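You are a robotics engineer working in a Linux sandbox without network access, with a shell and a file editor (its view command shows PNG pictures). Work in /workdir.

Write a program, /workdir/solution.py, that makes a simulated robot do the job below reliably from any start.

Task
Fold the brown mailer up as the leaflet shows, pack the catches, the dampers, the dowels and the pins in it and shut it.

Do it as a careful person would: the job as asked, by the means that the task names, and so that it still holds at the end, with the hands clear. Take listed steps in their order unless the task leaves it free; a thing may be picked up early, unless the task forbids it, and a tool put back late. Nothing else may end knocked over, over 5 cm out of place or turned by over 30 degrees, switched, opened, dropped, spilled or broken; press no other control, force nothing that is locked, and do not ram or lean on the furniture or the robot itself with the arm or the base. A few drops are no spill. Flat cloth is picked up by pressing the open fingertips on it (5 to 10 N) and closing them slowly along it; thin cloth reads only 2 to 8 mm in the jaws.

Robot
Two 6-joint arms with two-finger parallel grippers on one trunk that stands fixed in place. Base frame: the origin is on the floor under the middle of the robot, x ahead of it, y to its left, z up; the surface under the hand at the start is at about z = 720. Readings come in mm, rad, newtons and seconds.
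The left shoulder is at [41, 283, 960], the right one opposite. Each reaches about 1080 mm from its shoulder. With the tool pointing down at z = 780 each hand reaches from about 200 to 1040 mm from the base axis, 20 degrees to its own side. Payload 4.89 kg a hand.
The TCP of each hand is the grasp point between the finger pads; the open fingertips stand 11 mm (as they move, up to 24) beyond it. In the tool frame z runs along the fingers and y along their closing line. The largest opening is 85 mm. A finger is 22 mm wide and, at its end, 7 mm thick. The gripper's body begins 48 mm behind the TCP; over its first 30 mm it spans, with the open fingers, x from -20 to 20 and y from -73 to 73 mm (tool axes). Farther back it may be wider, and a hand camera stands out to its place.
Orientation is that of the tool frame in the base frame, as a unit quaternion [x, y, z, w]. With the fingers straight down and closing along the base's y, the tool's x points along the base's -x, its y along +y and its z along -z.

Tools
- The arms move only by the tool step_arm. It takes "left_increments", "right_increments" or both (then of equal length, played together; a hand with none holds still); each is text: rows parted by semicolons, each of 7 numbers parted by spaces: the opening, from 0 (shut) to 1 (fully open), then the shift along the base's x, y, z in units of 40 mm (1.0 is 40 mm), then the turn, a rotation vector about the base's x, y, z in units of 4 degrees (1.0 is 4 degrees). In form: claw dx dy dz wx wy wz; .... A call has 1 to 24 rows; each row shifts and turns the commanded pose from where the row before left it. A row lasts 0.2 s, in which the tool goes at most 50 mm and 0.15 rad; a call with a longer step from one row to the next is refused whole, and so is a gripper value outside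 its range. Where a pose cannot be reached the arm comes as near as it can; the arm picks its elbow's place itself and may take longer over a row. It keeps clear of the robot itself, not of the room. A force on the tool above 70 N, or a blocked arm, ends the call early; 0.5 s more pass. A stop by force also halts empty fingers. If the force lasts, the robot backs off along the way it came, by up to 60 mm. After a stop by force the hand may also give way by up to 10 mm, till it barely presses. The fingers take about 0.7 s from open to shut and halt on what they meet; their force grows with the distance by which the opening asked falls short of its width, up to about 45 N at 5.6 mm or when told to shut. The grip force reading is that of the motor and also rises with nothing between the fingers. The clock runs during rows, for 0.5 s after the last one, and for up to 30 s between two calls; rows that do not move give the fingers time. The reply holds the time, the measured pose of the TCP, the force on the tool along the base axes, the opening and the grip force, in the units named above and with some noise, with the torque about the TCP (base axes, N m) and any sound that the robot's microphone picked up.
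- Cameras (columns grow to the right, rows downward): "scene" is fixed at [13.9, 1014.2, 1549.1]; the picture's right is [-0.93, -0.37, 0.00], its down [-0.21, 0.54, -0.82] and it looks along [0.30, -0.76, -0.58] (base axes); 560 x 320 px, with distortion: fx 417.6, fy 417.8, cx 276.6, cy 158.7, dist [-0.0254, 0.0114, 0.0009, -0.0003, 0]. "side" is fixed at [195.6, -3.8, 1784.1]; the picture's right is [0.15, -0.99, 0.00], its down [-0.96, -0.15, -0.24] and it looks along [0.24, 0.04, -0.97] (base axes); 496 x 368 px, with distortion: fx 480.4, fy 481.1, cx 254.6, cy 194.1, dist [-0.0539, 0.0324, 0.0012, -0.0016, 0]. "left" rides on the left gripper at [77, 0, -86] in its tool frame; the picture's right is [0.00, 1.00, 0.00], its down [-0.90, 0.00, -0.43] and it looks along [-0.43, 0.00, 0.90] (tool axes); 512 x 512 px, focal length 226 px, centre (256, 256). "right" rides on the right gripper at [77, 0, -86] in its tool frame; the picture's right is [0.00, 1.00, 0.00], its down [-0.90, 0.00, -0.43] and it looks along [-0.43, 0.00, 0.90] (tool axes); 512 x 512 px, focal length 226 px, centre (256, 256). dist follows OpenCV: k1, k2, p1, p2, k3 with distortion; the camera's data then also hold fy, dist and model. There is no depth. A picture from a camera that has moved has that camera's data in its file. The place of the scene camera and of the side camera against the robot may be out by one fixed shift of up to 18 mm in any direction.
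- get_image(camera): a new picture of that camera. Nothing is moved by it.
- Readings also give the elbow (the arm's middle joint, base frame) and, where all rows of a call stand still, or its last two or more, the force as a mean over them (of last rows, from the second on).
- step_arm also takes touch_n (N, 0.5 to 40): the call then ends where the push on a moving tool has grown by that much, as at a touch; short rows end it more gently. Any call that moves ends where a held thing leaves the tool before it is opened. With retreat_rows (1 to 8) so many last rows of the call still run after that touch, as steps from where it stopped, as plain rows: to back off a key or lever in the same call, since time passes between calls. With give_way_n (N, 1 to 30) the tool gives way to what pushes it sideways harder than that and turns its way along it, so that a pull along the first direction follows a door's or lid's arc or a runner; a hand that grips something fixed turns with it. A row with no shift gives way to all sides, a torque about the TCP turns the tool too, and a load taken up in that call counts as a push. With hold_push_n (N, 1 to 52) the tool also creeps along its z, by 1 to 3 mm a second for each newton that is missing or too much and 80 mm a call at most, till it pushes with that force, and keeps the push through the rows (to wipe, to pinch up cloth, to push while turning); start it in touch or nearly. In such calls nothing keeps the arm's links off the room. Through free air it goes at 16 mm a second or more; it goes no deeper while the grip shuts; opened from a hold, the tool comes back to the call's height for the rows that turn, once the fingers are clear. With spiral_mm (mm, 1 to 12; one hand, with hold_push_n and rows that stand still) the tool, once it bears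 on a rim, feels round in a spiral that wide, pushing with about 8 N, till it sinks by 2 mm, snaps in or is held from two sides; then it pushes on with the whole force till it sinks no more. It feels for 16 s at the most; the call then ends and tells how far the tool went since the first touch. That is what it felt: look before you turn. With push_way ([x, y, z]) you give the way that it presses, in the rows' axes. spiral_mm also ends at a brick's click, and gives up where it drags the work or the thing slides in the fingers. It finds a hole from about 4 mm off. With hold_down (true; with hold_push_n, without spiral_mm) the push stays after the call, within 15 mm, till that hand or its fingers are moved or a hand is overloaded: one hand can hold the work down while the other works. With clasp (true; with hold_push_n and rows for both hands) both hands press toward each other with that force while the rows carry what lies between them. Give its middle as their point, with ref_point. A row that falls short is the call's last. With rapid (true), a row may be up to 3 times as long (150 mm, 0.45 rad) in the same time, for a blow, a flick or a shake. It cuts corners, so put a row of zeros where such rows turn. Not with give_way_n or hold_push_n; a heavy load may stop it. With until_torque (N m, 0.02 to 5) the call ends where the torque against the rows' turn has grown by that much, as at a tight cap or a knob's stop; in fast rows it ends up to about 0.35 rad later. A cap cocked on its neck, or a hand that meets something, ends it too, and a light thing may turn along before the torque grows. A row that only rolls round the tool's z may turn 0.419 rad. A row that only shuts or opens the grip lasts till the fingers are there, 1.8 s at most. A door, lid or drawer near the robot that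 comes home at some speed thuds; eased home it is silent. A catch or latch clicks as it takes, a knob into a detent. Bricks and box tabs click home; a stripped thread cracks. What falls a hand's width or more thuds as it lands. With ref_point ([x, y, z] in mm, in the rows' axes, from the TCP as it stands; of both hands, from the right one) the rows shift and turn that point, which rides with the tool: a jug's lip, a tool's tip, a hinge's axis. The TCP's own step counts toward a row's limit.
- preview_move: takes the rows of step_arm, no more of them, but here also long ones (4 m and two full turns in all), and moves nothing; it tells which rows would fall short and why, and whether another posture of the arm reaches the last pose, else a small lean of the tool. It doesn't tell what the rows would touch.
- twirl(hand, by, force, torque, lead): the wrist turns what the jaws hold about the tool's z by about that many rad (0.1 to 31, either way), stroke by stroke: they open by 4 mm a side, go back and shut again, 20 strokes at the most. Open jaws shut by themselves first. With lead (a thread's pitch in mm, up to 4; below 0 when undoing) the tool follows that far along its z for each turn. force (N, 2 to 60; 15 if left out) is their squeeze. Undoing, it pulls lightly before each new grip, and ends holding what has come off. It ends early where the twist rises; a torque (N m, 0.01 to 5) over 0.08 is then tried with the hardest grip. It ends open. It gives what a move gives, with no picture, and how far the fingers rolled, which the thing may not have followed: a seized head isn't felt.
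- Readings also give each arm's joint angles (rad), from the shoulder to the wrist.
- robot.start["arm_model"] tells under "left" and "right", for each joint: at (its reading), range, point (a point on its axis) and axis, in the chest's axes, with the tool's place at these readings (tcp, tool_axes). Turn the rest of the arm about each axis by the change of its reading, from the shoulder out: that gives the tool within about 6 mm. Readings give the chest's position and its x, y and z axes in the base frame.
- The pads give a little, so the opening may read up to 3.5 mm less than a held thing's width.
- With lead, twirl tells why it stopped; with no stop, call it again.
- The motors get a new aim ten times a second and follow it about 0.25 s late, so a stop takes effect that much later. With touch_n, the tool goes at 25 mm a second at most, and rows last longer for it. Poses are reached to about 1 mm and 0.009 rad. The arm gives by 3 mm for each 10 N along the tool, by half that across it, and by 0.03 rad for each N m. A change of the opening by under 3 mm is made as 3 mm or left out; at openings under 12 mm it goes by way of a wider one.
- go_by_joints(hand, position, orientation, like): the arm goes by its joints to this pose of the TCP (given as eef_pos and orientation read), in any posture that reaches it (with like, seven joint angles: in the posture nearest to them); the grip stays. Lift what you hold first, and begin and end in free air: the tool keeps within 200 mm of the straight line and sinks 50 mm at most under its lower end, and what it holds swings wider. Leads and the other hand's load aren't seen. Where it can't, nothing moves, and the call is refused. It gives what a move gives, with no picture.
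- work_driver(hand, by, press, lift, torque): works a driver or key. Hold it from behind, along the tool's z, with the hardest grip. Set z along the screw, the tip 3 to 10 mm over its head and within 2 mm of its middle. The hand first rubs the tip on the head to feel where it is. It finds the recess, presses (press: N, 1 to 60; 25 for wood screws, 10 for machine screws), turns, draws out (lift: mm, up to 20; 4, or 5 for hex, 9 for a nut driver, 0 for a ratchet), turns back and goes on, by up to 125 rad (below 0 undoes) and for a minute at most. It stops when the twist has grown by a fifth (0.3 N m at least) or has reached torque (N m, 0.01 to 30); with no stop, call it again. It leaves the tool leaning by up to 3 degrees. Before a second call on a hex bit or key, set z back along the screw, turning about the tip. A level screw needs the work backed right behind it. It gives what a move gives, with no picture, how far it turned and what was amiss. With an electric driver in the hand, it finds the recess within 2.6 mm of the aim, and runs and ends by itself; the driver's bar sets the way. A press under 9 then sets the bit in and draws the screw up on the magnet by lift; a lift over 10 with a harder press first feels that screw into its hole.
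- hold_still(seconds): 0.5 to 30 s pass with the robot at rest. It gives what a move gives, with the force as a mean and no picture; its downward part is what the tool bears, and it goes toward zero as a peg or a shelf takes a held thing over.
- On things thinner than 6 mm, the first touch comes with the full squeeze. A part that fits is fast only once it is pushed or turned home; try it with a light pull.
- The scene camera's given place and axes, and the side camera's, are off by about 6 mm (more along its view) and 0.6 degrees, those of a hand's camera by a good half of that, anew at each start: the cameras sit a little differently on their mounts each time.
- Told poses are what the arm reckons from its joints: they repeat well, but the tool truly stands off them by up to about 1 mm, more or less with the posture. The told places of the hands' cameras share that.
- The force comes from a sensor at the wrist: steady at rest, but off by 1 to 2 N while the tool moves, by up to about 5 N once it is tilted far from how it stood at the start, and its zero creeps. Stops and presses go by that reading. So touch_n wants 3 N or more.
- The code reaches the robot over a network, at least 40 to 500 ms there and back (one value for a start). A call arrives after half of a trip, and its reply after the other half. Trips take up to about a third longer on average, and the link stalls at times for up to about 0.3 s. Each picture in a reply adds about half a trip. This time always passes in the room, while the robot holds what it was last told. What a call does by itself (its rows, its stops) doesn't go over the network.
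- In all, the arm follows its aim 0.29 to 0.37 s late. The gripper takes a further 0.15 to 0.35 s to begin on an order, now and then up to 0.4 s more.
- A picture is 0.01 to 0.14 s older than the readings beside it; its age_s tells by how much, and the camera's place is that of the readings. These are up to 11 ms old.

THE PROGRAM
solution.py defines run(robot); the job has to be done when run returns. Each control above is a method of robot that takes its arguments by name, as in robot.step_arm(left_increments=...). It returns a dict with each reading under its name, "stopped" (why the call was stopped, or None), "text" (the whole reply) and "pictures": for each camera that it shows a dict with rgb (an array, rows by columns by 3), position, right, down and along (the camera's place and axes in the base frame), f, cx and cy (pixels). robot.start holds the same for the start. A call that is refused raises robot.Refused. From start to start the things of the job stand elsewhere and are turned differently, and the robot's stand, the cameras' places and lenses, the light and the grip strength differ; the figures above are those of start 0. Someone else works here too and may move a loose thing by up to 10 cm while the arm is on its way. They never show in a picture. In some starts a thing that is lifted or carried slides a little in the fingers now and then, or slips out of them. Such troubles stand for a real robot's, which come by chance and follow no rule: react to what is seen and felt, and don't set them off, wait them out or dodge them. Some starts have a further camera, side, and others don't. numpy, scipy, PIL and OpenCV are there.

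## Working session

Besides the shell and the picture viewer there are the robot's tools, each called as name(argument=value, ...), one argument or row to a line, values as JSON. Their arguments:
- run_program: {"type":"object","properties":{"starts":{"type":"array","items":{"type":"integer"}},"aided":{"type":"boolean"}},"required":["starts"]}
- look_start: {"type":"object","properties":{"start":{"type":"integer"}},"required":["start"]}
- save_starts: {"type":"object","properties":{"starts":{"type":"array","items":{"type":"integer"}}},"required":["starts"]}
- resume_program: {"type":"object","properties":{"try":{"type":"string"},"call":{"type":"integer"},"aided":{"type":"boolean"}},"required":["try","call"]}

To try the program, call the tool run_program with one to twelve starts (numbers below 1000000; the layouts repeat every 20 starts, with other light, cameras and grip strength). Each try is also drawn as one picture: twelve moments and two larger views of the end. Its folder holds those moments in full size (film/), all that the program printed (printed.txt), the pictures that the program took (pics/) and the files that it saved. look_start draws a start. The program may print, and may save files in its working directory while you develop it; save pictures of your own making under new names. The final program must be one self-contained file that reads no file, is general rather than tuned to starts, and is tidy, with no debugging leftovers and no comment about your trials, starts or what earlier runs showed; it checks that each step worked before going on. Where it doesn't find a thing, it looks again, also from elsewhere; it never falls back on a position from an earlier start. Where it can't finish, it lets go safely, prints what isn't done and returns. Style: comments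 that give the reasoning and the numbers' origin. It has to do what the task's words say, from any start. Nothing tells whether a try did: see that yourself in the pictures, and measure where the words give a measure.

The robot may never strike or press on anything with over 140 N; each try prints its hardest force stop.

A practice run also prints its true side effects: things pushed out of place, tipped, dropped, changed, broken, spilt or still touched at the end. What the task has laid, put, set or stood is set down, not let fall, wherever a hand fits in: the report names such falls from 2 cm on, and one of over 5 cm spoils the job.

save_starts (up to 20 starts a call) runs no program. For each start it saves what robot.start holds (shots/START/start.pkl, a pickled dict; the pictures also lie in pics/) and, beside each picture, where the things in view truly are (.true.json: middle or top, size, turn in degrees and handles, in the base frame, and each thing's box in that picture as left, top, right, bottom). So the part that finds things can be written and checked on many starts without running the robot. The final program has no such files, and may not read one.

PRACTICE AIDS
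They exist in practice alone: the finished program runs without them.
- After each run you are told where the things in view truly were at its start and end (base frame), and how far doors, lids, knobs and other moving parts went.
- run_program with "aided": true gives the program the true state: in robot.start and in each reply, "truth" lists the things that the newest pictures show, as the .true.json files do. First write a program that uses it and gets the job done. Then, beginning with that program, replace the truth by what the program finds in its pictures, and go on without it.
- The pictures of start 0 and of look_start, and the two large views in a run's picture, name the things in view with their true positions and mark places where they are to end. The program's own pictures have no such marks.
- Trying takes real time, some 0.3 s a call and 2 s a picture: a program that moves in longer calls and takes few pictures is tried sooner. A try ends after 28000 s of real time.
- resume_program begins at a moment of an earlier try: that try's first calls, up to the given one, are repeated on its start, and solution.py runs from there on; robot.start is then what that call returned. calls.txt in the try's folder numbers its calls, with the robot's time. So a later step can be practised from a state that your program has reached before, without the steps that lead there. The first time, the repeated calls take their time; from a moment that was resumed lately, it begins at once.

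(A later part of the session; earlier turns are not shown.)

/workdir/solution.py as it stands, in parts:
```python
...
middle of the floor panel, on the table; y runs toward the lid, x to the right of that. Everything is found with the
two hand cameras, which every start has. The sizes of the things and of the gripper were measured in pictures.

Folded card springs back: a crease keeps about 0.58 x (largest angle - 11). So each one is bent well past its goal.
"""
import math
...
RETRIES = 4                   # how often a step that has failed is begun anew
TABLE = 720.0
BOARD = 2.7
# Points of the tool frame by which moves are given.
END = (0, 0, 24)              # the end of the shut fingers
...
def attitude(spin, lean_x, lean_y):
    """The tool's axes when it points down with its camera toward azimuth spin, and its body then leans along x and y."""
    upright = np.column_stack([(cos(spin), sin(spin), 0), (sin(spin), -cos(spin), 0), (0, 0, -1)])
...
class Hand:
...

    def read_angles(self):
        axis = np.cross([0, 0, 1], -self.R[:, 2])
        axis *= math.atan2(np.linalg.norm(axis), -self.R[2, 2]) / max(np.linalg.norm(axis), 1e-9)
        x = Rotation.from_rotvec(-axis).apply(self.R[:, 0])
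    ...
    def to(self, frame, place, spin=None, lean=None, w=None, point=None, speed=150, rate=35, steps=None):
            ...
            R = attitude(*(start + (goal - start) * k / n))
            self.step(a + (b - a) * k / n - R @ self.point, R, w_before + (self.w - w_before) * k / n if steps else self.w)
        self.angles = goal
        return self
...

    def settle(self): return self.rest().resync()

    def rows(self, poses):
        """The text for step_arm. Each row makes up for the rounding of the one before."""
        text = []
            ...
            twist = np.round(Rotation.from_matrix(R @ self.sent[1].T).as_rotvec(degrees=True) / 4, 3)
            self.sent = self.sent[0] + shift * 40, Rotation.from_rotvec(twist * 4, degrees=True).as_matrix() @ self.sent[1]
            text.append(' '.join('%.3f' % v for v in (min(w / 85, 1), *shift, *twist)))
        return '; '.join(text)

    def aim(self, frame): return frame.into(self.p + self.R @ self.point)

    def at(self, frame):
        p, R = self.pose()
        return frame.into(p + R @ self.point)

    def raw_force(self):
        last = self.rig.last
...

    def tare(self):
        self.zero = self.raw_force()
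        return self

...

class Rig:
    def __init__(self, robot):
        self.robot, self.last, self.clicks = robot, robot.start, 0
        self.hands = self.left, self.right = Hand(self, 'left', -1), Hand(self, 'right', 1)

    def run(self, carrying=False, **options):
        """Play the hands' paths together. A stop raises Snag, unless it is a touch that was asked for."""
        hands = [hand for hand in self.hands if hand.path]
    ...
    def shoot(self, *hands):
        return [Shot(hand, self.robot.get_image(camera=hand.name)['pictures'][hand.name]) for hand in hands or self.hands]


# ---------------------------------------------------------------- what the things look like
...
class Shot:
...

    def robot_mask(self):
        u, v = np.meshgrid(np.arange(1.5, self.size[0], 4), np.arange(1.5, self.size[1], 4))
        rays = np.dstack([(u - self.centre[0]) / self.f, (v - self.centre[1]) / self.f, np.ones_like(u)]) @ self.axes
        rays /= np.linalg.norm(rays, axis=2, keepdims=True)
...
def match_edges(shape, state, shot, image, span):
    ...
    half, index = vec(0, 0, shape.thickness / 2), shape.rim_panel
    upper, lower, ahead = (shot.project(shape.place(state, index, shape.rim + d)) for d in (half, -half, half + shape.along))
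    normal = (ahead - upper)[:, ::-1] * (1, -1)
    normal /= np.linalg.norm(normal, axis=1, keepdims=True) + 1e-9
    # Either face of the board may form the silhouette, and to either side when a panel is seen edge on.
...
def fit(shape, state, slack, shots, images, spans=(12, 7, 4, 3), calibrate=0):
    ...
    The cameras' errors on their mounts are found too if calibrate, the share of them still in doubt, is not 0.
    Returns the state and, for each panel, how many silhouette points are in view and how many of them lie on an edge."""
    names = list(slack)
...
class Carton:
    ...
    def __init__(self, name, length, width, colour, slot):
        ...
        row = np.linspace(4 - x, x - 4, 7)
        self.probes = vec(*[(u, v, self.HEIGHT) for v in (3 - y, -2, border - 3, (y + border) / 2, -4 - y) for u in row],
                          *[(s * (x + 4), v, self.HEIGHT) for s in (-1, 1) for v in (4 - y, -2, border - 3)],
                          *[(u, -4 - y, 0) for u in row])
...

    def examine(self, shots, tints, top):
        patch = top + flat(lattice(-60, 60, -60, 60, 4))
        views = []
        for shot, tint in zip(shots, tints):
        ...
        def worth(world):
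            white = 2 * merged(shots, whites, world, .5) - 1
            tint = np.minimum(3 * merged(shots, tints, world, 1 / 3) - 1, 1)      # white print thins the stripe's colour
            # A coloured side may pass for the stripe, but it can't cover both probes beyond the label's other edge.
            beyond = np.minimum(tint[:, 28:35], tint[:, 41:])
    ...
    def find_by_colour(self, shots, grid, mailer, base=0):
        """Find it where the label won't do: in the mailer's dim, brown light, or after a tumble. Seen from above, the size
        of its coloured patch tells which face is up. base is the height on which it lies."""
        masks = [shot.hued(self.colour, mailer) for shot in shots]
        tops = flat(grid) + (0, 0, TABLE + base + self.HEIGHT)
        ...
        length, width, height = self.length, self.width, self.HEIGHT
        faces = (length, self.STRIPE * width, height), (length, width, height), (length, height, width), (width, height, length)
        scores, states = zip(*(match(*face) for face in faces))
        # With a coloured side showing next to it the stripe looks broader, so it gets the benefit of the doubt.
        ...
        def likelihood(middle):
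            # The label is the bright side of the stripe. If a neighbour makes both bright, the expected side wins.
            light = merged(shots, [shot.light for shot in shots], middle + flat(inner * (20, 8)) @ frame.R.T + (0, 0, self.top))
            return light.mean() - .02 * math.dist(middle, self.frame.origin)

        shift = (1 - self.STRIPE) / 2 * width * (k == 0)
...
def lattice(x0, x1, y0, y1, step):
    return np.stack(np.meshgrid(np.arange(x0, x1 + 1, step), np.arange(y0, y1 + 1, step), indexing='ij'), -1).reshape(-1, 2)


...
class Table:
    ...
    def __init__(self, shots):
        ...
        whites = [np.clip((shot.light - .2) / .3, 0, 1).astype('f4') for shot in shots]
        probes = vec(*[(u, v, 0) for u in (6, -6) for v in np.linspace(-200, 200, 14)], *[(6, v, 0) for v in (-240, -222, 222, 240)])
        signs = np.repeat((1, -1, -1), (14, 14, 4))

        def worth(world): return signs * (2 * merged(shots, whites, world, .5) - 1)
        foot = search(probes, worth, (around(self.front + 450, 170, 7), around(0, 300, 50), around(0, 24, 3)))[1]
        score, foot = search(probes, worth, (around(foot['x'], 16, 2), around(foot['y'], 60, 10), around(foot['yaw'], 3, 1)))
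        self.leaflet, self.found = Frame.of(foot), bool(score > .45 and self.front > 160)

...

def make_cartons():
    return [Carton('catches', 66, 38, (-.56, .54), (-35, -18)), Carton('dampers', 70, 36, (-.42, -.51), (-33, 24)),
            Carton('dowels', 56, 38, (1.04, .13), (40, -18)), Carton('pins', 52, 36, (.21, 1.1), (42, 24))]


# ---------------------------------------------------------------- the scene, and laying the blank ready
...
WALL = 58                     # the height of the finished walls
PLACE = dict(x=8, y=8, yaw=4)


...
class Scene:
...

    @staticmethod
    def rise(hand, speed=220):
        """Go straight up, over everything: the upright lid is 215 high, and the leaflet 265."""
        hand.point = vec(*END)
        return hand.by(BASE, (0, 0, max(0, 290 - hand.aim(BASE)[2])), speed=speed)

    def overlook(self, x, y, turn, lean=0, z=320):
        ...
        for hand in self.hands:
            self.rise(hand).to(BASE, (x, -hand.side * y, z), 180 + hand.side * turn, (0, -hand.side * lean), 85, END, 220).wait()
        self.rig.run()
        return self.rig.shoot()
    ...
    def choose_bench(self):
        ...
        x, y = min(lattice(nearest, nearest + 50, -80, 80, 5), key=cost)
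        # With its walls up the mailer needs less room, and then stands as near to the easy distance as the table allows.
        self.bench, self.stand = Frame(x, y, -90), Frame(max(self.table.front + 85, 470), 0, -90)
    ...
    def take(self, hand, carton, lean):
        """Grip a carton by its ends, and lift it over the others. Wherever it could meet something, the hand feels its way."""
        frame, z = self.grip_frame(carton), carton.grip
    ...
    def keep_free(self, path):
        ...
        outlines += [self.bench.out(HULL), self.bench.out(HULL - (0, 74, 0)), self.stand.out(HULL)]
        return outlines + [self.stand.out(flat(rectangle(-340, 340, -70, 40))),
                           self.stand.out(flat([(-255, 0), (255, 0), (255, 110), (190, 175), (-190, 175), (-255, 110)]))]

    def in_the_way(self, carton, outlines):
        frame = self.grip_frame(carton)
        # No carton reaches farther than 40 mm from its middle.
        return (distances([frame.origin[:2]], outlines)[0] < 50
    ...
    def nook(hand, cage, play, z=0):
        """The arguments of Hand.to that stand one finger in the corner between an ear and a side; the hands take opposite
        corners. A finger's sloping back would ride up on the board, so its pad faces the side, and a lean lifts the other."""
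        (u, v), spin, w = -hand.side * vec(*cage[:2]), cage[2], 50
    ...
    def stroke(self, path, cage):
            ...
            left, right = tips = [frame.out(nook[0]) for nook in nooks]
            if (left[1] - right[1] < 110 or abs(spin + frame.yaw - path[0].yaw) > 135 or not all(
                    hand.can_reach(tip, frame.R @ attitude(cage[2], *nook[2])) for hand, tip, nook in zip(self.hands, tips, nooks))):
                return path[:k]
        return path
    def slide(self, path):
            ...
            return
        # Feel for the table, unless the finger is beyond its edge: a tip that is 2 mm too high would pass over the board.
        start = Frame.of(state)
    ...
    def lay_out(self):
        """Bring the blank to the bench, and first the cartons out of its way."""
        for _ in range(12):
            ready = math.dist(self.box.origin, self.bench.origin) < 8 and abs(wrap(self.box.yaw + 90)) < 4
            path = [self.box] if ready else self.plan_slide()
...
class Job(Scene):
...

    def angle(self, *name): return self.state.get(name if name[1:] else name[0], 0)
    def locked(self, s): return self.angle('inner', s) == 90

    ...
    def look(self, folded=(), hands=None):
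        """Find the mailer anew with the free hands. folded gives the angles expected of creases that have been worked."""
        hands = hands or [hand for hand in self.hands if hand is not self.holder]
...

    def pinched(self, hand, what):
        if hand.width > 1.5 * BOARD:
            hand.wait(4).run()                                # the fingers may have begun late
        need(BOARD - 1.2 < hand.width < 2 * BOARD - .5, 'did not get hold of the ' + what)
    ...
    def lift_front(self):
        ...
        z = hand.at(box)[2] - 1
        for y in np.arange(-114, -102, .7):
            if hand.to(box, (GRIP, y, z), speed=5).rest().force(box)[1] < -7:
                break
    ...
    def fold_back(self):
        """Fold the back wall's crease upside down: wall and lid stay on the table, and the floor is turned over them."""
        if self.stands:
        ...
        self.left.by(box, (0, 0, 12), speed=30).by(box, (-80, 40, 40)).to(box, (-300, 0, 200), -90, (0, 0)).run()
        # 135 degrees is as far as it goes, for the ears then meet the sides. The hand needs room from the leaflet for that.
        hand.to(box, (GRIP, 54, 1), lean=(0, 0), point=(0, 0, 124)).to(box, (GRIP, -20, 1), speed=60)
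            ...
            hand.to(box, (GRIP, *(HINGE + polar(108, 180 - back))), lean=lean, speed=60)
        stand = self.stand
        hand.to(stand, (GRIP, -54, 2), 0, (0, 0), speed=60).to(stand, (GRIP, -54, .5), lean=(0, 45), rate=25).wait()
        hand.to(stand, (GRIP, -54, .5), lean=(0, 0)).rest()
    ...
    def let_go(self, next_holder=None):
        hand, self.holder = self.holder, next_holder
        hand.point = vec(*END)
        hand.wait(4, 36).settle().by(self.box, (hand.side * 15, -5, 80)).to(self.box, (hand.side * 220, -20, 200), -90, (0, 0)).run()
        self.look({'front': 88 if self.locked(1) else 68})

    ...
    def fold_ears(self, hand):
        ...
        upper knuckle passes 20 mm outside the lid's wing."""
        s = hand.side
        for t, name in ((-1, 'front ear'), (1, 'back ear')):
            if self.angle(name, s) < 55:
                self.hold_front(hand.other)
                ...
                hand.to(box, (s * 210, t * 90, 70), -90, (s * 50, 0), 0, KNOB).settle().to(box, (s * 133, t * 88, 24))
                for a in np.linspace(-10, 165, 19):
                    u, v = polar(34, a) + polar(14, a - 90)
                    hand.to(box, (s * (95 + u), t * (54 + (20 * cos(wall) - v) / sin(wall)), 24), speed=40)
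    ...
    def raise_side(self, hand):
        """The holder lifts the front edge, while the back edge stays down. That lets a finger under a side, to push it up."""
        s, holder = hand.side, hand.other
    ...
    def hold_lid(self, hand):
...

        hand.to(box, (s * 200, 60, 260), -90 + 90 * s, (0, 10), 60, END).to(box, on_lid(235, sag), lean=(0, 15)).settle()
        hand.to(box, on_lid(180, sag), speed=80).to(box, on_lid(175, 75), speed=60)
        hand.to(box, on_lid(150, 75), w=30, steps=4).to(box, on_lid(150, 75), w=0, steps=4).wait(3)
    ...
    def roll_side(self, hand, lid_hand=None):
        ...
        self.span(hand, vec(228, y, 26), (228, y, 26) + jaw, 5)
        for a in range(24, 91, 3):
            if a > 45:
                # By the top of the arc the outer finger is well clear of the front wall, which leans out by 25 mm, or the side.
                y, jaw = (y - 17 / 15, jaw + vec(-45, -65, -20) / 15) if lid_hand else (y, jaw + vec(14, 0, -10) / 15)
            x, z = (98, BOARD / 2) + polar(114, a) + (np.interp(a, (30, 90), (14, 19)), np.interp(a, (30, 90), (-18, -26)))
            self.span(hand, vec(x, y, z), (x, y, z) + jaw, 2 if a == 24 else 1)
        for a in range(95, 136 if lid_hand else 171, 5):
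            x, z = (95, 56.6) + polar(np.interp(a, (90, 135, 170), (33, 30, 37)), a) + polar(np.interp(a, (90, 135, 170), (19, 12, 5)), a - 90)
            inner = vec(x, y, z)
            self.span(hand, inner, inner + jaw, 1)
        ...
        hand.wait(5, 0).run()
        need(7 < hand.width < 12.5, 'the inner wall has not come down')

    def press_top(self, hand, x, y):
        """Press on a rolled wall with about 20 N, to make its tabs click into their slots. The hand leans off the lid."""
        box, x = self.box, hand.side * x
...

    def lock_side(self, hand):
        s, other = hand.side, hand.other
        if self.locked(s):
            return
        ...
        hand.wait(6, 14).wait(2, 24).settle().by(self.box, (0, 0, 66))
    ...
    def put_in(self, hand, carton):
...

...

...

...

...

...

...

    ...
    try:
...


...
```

```bash
cd /workdir; cat > /tmp/e.py <<'EOF'
exec(open('/workdir/dev/sub.py').read())
# ---- a
sub('a','''two hand cameras, which every start has. The sizes of the things and of the gripper were measured in pictures.

Folded card springs back: a crease keeps about 0.58 x (largest angle - 11). So each one is bent well past its goal.
''','''two hand cameras, which are close to the work. The sizes of the things and of the gripper were measured in pictures.

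Folded card springs back: a crease keeps about 0.58 x (largest angle - 11). So each one is bent well past its goal.
Fingers meet hard things at 5 or 6 mm a second, since the arm is 0.3 s late and gives by only 1 mm for 3 N.
''')
sub('a','''TABLE = 720.0
BOARD = 2.7
''','''TABLE = 720.0                 # the height of the table top
BOARD = 2.7                   # the thickness of the mailer's board
''')
sub('a','''"""The tool's axes when it points down with its camera toward azimuth spin, and its body then leans along x and y."""''',
'''"""The axes of a tool that points down with its camera toward azimuth spin, and then leans along x and y."""''')
sub('a','''            self.step(a + (b - a) * k / n - R @ self.point, R, w_before + (self.w - w_before) * k / n if steps else self.w)
''','''            opening = w_before + (self.w - w_before) * k / n if steps else self.w
            self.step(a + (b - a) * k / n - R @ self.point, R, opening)
''')
sub('a','''            self.sent = self.sent[0] + shift * 40, Rotation.from_rotvec(twist * 4, degrees=True).as_matrix() @ self.sent[1]
''','''            turn = Rotation.from_rotvec(twist * 4, degrees=True).as_matrix()
            self.sent = self.sent[0] + shift * 40, turn @ self.sent[1]
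''')
sub('a','''        """The text for step_arm. Each row makes up for the rounding of the one before."""''',
'''        """The text for step_arm, in its units of 40 mm and 4 degrees. A row makes up for the last one's rounding."""''')
sub('a','''        return [Shot(hand, self.robot.get_image(camera=hand.name)['pictures'][hand.name]) for hand in hands or self.hands]
''','''        return [Shot(hand, self.robot.get_image(camera=hand.name)['pictures'][hand.name])
                for hand in hands or self.hands]
''')
sub('a','''    def read_angles(self):
''','''    def read_angles(self):
        """Work out spin and lean from the commanded attitude."""
''')
sub('a','''    def settle(self): return self.rest().resync()
''','''    def settle(self):
        """Come to rest, and go on from where the hand truly is."""
        return self.rest().resync()
''')
sub('a','''    def aim(self, frame): return frame.into(self.p + self.R @ self.point)

    def at(self, frame):
''','''    def aim(self, frame):
        """Where the path leaves the tool's point."""
        return frame.into(self.p + self.R @ self.point)

    def at(self, frame):
        """Where the tool's point was last measured."""
''')
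sub('a','''    def tare(self):
''','''    def tare(self):
        """The sensor's zero creeps and shifts with the tool's tilt, so it is taken just before each touch."""
''')
sub('a','''class Rig:
    def __init__''','''class Rig:
    """The robot with its two hands, its last reply and the number of clicks heard."""

    def __init__''')
sub('a','''        """Play the hands' paths together. A stop raises Snag, unless it is a touch that was asked for."""''',
'''        """Play the hands' paths together, 24 rows a call. A stop raises Snag, unless it is a touch that was asked for."""'''.replace('that was asked for','as asked'))
# ---- b
sub('b','''    upper, lower, ahead = (shot.project(shape.place(state, index, shape.rim + d)) for d in (half, -half, half + shape.along))
''','''    upper, lower, ahead = (shot.project(shape.place(state, index, shape.rim + d))
                           for d in (half, -half, half + shape.along))
''')
sub('b','''    Returns the state and, for each panel, how many silhouette points are in view and how many of them lie on an edge."""''',
'''    Returns the state and, for each panel, how many silhouette points are in view and how many lie on an edge."""''')
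sub('b','''        self.probes = vec(*[(u, v, self.HEIGHT) for v in (3 - y, -2, border - 3, (y + border) / 2, -4 - y) for u in row],
''','''        # 21 points on the label, 7 on the stripe, 13 beside the label and 7 on the table there.
        across = 3 - y, -2, border - 3, (y + border) / 2, -4 - y
        self.probes = vec(*[(u, v, self.HEIGHT) for v in across for u in row],
''')
sub('b','''            tint = np.minimum(3 * merged(shots, tints, world, 1 / 3) - 1, 1)      # white print thins the stripe's colour
''','''            tint = np.minimum(3 * merged(shots, tints, world, 1 / 3) - 1, 1)      # white print thins the colour
''')
sub('b','''        """Find it where the label won't do: in the mailer's dim, brown light, or after a tumble. Seen from above, the size
        of its coloured patch tells which face is up. base is the height on which it lies."""''',
'''        """Find it where the label won't do: in the mailer's dim, brown light, or after a tumble.

        Seen from above, the size of its coloured patch tells which face is up. base is the height on which it lies."""''')
sub('b','''        faces = (length, self.STRIPE * width, height), (length, width, height), (length, height, width), (width, height, length)
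''','''        faces = ((length, self.STRIPE * width, height), (length, width, height),      # upright, upside down
                 (length, height, width), (width, height, length))                    # on a side, on an end
''')
sub('b','''            light = merged(shots, [shot.light for shot in shots], middle + flat(inner * (20, 8)) @ frame.R.T + (0, 0, self.top))
            return light.mean() - .02 * math.dist(middle, self.frame.origin)
''','''            label = middle + flat(inner * (20, 8)) @ frame.R.T + (0, 0, self.top)
            light = merged(shots, [shot.light for shot in shots], label)
            return light.mean() - .02 * math.dist(middle, self.frame.origin)
''')
sub('b','''    return np.stack(np.meshgrid(np.arange(x0, x1 + 1, step), np.arange(y0, y1 + 1, step), indexing='ij'), -1).reshape(-1, 2)
''','''    xs, ys = np.arange(x0, x1 + 1, step), np.arange(y0, y1 + 1, step)
    return np.stack(np.meshgrid(xs, ys, indexing='ij'), -1).reshape(-1, 2)
''')
sub('b','''        probes = vec(*[(u, v, 0) for u in (6, -6) for v in np.linspace(-200, 200, 14)], *[(6, v, 0) for v in (-240, -222, 222, 240)])
''','''        probes = vec(*[(u, v, 0) for u in (6, -6) for v in np.linspace(-200, 200, 14)],
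                     *[(6, v, 0) for v in (-240, -222, 222, 240)])
''')
sub('b','''        score, foot = search(probes, worth, (around(foot['x'], 16, 2), around(foot['y'], 60, 10), around(foot['yaw'], 3, 1)))
''','''        poses = around(foot['x'], 16, 2), around(foot['y'], 60, 10), around(foot['yaw'], 3, 1)
        score, foot = search(probes, worth, poses)
''')
sub('b','''    def robot_mask(self):
''','''    def robot_mask(self):
        """The pixels that may show this hand's fingers, or the other hand and its forearm."""
''')
sub('b','''    def examine(self, shots, tints, top):
''','''    def examine(self, shots, tints, top):
        """Is there a white label of this carton's size, with the stripe next to it, near this coloured place?"""
''')
sub('b','''def make_cartons():
''','''def make_cartons():
    """In the order of packing: name, length, width, colour (green, blue, red, yellow) and slot in the mailer.

    The slots leave 5 mm or more between the cartons, and 15 mm or more for the wings and the flap to come down."""
''')
# ---- c
sub('c','''PLACE = dict(x=8, y=8, yaw=4)
''','''PLACE = dict(x=8, y=8, yaw=4)  # how far the mailer is expected to have crept between two looks
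''')
sub('c','''            self.rise(hand).to(BASE, (x, -hand.side * y, z), 180 + hand.side * turn, (0, -hand.side * lean), 85, END, 220).wait()
''','''            s = hand.side
            self.rise(hand).to(BASE, (x, -s * y, z), 180 + s * turn, (0, -s * lean), 85, END, 220).wait()
''')
sub('c','''        # With its walls up the mailer needs less room, and then stands as near to the easy distance as the table allows.''',
'''        # With its walls up the mailer needs less room, and stands as near to the easy distance as the table allows.''')
sub('c','''        """Grip a carton by its ends, and lift it over the others. Wherever it could meet something, the hand feels its way."""''',
'''        """Grip a carton by its ends, and lift it over the others. Where it could meet something, the hand feels."""''')
sub('c','''        return outlines + [self.stand.out(flat(rectangle(-340, 340, -70, 40))),
                           self.stand.out(flat([(-255, 0), (255, 0), (255, 110), (190, 175), (-190, 175), (-255, 110)]))]
''','''        beside = rectangle(-340, 340, -70, 40)
        behind = [(-255, 0), (255, 0), (255, 110), (190, 175), (-190, 175), (-255, 110)]
        return outlines + [self.stand.out(flat(beside)), self.stand.out(flat(behind))]
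''')
sub('c','''        """The arguments of Hand.to that stand one finger in the corner between an ear and a side; the hands take opposite
        corners. A finger's sloping back would ride up on the board, so its pad faces the side, and a lean lifts the other."""''',
'''        """The arguments of Hand.to that stand one finger in the corner between an ear and a side.

        The hands take opposite corners. A finger's sloping back would ride up on the board, so its pad faces the side,
        and a lean lifts the other finger."""''')
sub('c','''            if (left[1] - right[1] < 110 or abs(spin + frame.yaw - path[0].yaw) > 135 or not all(
                    hand.can_reach(tip, frame.R @ attitude(cage[2], *nook[2])) for hand, tip, nook in zip(self.hands, tips, nooks))):
''','''            reached = all(hand.can_reach(tip, frame.R @ attitude(cage[2], *nook[2]))
                          for hand, tip, nook in zip(self.hands, tips, nooks))
            if not reached or left[1] - right[1] < 110 or abs(spin + frame.yaw - path[0].yaw) > 135:
''')
sub('c','''        # Feel for the table, unless the finger is beyond its edge: a tip that is 2 mm too high would pass over the board.''',
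'''        # Feel for the table, unless the finger is beyond its edge: a tip 2 mm too high would pass over the board.''')
sub('c','''    def in_the_way(self, carton, outlines):
''','''    def in_the_way(self, carton, outlines):
        """Does it lie in one of these outlines, or where the leaning hand couldn't take it for packing?"""
''')
sub('c','''    @staticmethod
    def holds(hand, carton): return abs(hand.width - carton.span) < 3.6
''','''    @staticmethod
    def holds(hand, carton):
        """The pads give, so the opening may read up to 3.5 mm less than the carton's length."""
        return abs(hand.width - carton.span) < 3.6
''')
sub('c','''        for _ in range(12):
            ready''','''        for _ in range(12):                                   # a half turn takes several strokes
            ready''')
# ---- d
sub('d','''        """Find the mailer anew with the free hands. folded gives the angles expected of creases that have been worked."""''',
'''        """Find the mailer anew with the free hands. folded gives the angles expected of creases just worked."""''')
sub('d','''        """Fold the back wall's crease upside down: wall and lid stay on the table, and the floor is turned over them."""''',
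'''        """Fold the back wall upside down: wall and lid stay on the table, and the floor is turned over them."""''')
sub('d','''        # 135 degrees is as far as it goes, for the ears then meet the sides. The hand needs room from the leaflet for that.''',
'''        # 135 degrees is as far as it goes, for the ears then meet the sides. That needs room from the leaflet.''')
sub('d','''        stand = self.stand
        hand.to(stand, (GRIP, -54, 2)''','''        # With the floor on the table, tilting the hand bends the front wall to 135 degrees too.
        stand = self.stand
        hand.to(stand, (GRIP, -54, 2)''')
sub('d','''        hand, self.holder = self.holder, next_holder
        hand.point = vec(*END)
        hand.wait(4, 36).settle().by(self.box, (hand.side * 15, -5, 80)).to(self.box, (hand.side * 220, -20, 200), -90, (0, 0)).run()
''','''        """Let go of the front wall. It springs back to 68 degrees, unless a locked side holds its ear."""
        hand, self.holder = self.holder, next_holder
        hand.point = vec(*END)
        hand.wait(4, 36).settle().by(self.box, (hand.side * 15, -5, 80))
        hand.to(self.box, (hand.side * 220, -20, 200), -90, (0, 0)).run()
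''')
sub('d','''        """The holder lifts the front edge, while the back edge stays down. That lets a finger under a side, to push it up."""''',
'''        """The holder lifts the front edge, and the back edge stays down. That lets a finger under a side.

        Pushed up to 95 degrees, the side keeps about 40: enough to get the jaws round it later."""''')
sub('d','''        hand.to(box, (s * 200, 60, 260), -90 + 90 * s, (0, 10), 60, END).to(box, on_lid(235, sag), lean=(0, 15)).settle()
        hand.to(box, on_lid(180, sag), speed=80)''','''        # The flap ends 210 mm from the back wall's crease. The open jaws come over it, draw it up, and shut on the lid.
        hand.to(box, (s * 200, 60, 260), -90 + 90 * s, (0, 10), 60, END)
        hand.to(box, on_lid(235, sag), lean=(0, 15)).settle()
        hand.to(box, on_lid(180, sag), speed=80)''')
sub('d','''        for a in range(24, 91, 3):
            if a > 45:
                # By the top of the arc the outer finger is well clear of the front wall, which leans out by 25 mm, or the side.
                y, jaw = (y - 17 / 15, jaw + vec(-45, -65, -20) / 15) if lid_hand else (y, jaw + vec(14, 0, -10) / 15)
            x, z = (98, BOARD / 2) + polar(114, a) + (np.interp(a, (30, 90), (14, 19)), np.interp(a, (30, 90), (-18, -26)))
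''','''        # The side reaches 114 mm from its crease. The inner finger's sloping back pushes it up from below that edge.
        for a in range(24, 91, 3):
            if a > 45:
                # The outer finger swings clear of the front wall, which leans out by 25 mm, or else of the side.
                y, jaw = (y - 17 / 15, jaw + vec(-45, -65, -20) / 15) if lid_hand else (y, jaw + vec(14, 0, -10) / 15)
            offset = np.interp(a, (30, 90), (14, 19)), np.interp(a, (30, 90), (-18, -26))
            x, z = (98, BOARD / 2) + polar(114, a) + offset
''')
sub('d','''        for a in range(95, 136 if lid_hand else 171, 5):
            x, z = (95, 56.6) + polar(np.interp(a, (90, 135, 170), (33, 30, 37)), a) + polar(np.interp(a, (90, 135, 170), (19, 12, 5)), a - 90)
''','''        # Once the outer wall stands against the ears, the inner wall turns on about the wall's top.
        for a in range(95, 136 if lid_hand else 171, 5):
            radius, behind = np.interp(a, (90, 135, 170), (33, 30, 37)), np.interp(a, (90, 135, 170), (19, 12, 5))
            x, z = (95, 56.6) + polar(radius, a) + polar(behind, a - 90)
''')
sub('d','''        need(7 < hand.width < 12.5, 'the inner wall has not come down')''','''        need(7 < hand.width < 12.5, 'the inner wall has not come down')      # outer wall, ear, inner wall: 9 mm''')
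sub('d','''        """Press on a rolled wall with about 20 N, to make its tabs click into their slots. The hand leans off the lid."""''',
'''        """Press a rolled wall down by 7 mm, or 20 N, to click its tabs into their slots. The hand leans off the lid."""''')
sub('d','''    def lock_side(self, hand):
''','''    def lock_side(self, hand):
        """Roll a side in and press it home. Its two tabs reach their slots only while the front wall is upright."""
''')
sub('d','''        # The tabs click 8 degrees short of square, and the wall is only 9 mm thick: a second press, a little aside, seats it.''',
'''        # The tabs click 8 degrees short of square; a second press, a little aside on the narrow top, seats the wall.''')
sub('d','''        """The cartons lie in one layer, two by two. Open fingers don't fit between them and the walls, so each is let go
        with the fingertips just over its neighbours, 8 mm above the floor."""''','''        """The cartons lie in one layer, two by two. Open fingers don't fit between them and the walls, so each is
        let go with the fingertips just over its neighbours, 8 mm above the floor."""''')
sub('d','''        need(self.carry(hand.to(box, (x, 0, 70), lean=(0, 45)).to(box, (x, 0, 50), speed=60), carton), 'lost the ' + carton.name)
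''','''        hand.to(box, (x, 0, 70), lean=(0, 45)).to(box, (x, 0, 50), speed=60)
        need(self.carry(hand, carton), 'lost the ' + carton.name)
''')
sub('d','''        hand.to(box, (s * 83, y, WALL + 6), speed=25).to(box, (s * 82, y, z + 1.5), speed=6).to(box, (s * 50, y, z - 1), speed=15)
        hand.to(box, (s * 35, y, 44), speed=15).wait().run(touch_n=25).by(box, (0, 0, 80))
''','''        hand.to(box, (s * 83, y, WALL + 6), speed=25).to(box, (s * 82, y, z + 1.5), speed=6)
        hand.to(box, (s * 50, y, z - 1), speed=15).to(box, (s * 35, y, 44), speed=15).wait().run(touch_n=25)
        hand.by(box, (0, 0, 80))
''')
sub('d','''        return carton.height == carton.HEIGHT and np.abs(off).max() < 9 and abs(sin(carton.frame.yaw - self.box.yaw)) < .25
''','''        square = abs(sin(carton.frame.yaw - self.box.yaw)) < .25
        return carton.height == carton.HEIGHT and square and np.abs(off).max() < 9
''')
sub('d','''            # One that has fallen in is set down anew. If the fingers can't get at it, it may stay, as long as it lies low.''',
'''            # One that has fallen in is set down anew. If the fingers can't get at it, it may stay if it lies low.''')
sub('d','''        hand.to(box, (s * 200, 100, 190), -90 + 90 * s, (s * 55, 0), w, (0, 0, reach(w))).settle().to(box, (s * 120, 95, z))
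''','''        hand.to(box, (s * 200, 100, 190), -90 + 90 * s, (s * 55, 0), w, (0, 0, reach(w))).settle()
        hand.to(box, (s * 120, 95, z))
''')
sub('d','''        need(hand.width < 14, 'a wing does not fold back')''','''        need(hand.width < 14, 'a wing does not fold back')    # doubled back, lid and wing are 8 to 10 mm thick''')
sub('d','''        """The wings are folded to stand square. The flap gets less: its spring against the front wall keeps the lid shut."""''',
'''        """The wings go to 170 degrees, to stand square. The flap gets 112: its spring then keeps the lid shut."""''')
sub('d','''        need(min(self.angle('wing', -1), self.angle('wing', 1)) > 84 and self.angle('flap') > 35, 'the wings or the flap stand out')
''','''        need(min(self.angle('wing', -1), self.angle('wing', 1)) > 84, 'a wing would meet its wall')
        need(self.angle('flap') > 35, 'the flap is not bent')
''')
sub('d','''        right.by(box, (0, 0, -1.5))
        left.to(box, (0, 85, 250)''','''        # The right hand's clamp now holds the lid and bears the mailer down, while the left wipes the flap forward.
        right.by(box, (0, 0, -1.5))
        left.to(box, (0, 85, 250)''')
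sub('d','''        """One hand holds the mailer down. The other lowers the lid, with the flap bent to 113 degrees, at which its edge
        passes 8 mm behind the front wall."""''','''        """One hand holds the mailer down. The other lowers the lid, with the flap bent to 113 degrees, at which its
        edge passes 8 mm behind the front wall. slope is the lid's angle over the tray."""''')
sub('d','''            return hand.to(box, (PUSH, *place), 180, (0, lean), point=(0, hand.w / 2 + BALL, reach(hand.w) - BALL), **how)
''','''            far_tip = 0, hand.w / 2 + BALL, reach(hand.w) - BALL
            return hand.to(box, (PUSH, *place), 180, (0, lean), point=far_tip, **how)
''')
sub('d','''            # The far finger first draws the lid forward, for at the upright lid a straddling hand would be out of reach.''',
'''            # The far finger first draws the lid forward: at the upright lid a straddling hand would be out of reach.''')
sub('d','''   # along its fingers, out from under whatever overhangs them''','''   # back along the fingers, out from under any overhang''')
sub('d','''            self.look({'front': 88 if self.locked(1) else 68,
                       **{name: angle for name, angle in self.state.items() if name in MAILER.panels and 20 < angle != 90}})
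''','''            loose = {name: angle for name, angle in self.state.items() if name in MAILER.panels and 20 < angle != 90}
            self.look({'front': 88 if self.locked(1) else 68, **loose})
''')
sub('d','''    def pinched(self, hand, what):
''','''    def pinched(self, hand, what):
        """Check that the jaws hold one layer of board: not none, and not two."""
''')
sub('d','''        for y in np.arange(-114, -102, .7):
''','''        # With the tip pressed on the table, so that it can't ride over, feel for the edge at -109.
        for y in np.arange(-114, -102, .7):
''')
sub('d','''                for a in np.linspace(-10, 165, 19):
''','''                # The finger's middle goes round 34 mm from the ear's crease and 14 behind its face; the wall may lean.
                for a in np.linspace(-10, 165, 19):
''')
sub('d','''    def angle(self, *name): return self.state.get(name if name[1:] else name[0], 0)
''','''    def angle(self, name, side=None): return self.state.get((name, side) if side else name, 0)
''')
# ---- e
sub('e','''def succeeds(robot, name, *actions):
    try:
        for action in actions:
            action()
    except (Snag, robot.Refused) as snag:
        print('%s: %s' % (name, snag))
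        print('SNAG'); JOB[0].rig.shoot(); robot.get_image(camera='scene'); peek(JOB[0], 'snag')  #D
        return False
    except Exception: print(traceback.format_exc()[-700:]); raise  #D
    return True
''','''# ---------------------------------------------------------------- the job

def succeeds(name, *actions):
    """Whatever goes wrong, be it a failed check or a refused call, the hands must still get to let go."""
    try:
        for action in actions:
            action()
    except Exception as trouble:
        print('%s: %s' % (name, trouble))
        if not isinstance(trouble, Snag): print('EXC', traceback.format_exc()[-700:])  #D
        print('SNAG'); JOB[0].rig.shoot(); JOB[0].rig.robot.get_image(camera='scene'); peek(JOB[0], 'snag')  #D
        return False
    return True
''')
sub('e','''        if not (succeeds(robot, name, step) or any(succeeds(robot, name, job.recover, step) for _ in range(RETRIES))):
            succeeds(robot, 'letting go', job.release)
''','''        # Each step skips what is done already, so it can simply be begun again.
        if not (succeeds(name, step) or any(succeeds(name, job.recover, step) for _ in range(RETRIES))):
            succeeds('letting go', job.release)
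''')
EOF
python3 /tmp/e.py; python3 src/mk.py final;  grep -n '.\{121,\}' solution.py; grep -n "self.angle(" solution.py | grep -v "angle('[a-z ]*')\|angle('[a-z ]*', -\?[s1])"; python3 dev/t_col.py | tail -8
```

```text
1232:            if self.angle(name, s) < 55:
pins [0.   0.96 0.98 0.99]
dowels [0.09 0.83 0.93 0.97]
pins absent [0.   0.   0.   0.12]
dampers [0.28 0.7  0.87 0.98]
dowels absent [0.   0.   0.09 0.11]
catches [0.86 0.89 0.92 0.99]
dampers absent [0.01 0.08 0.1  0.34]
0.35507798194885254
```

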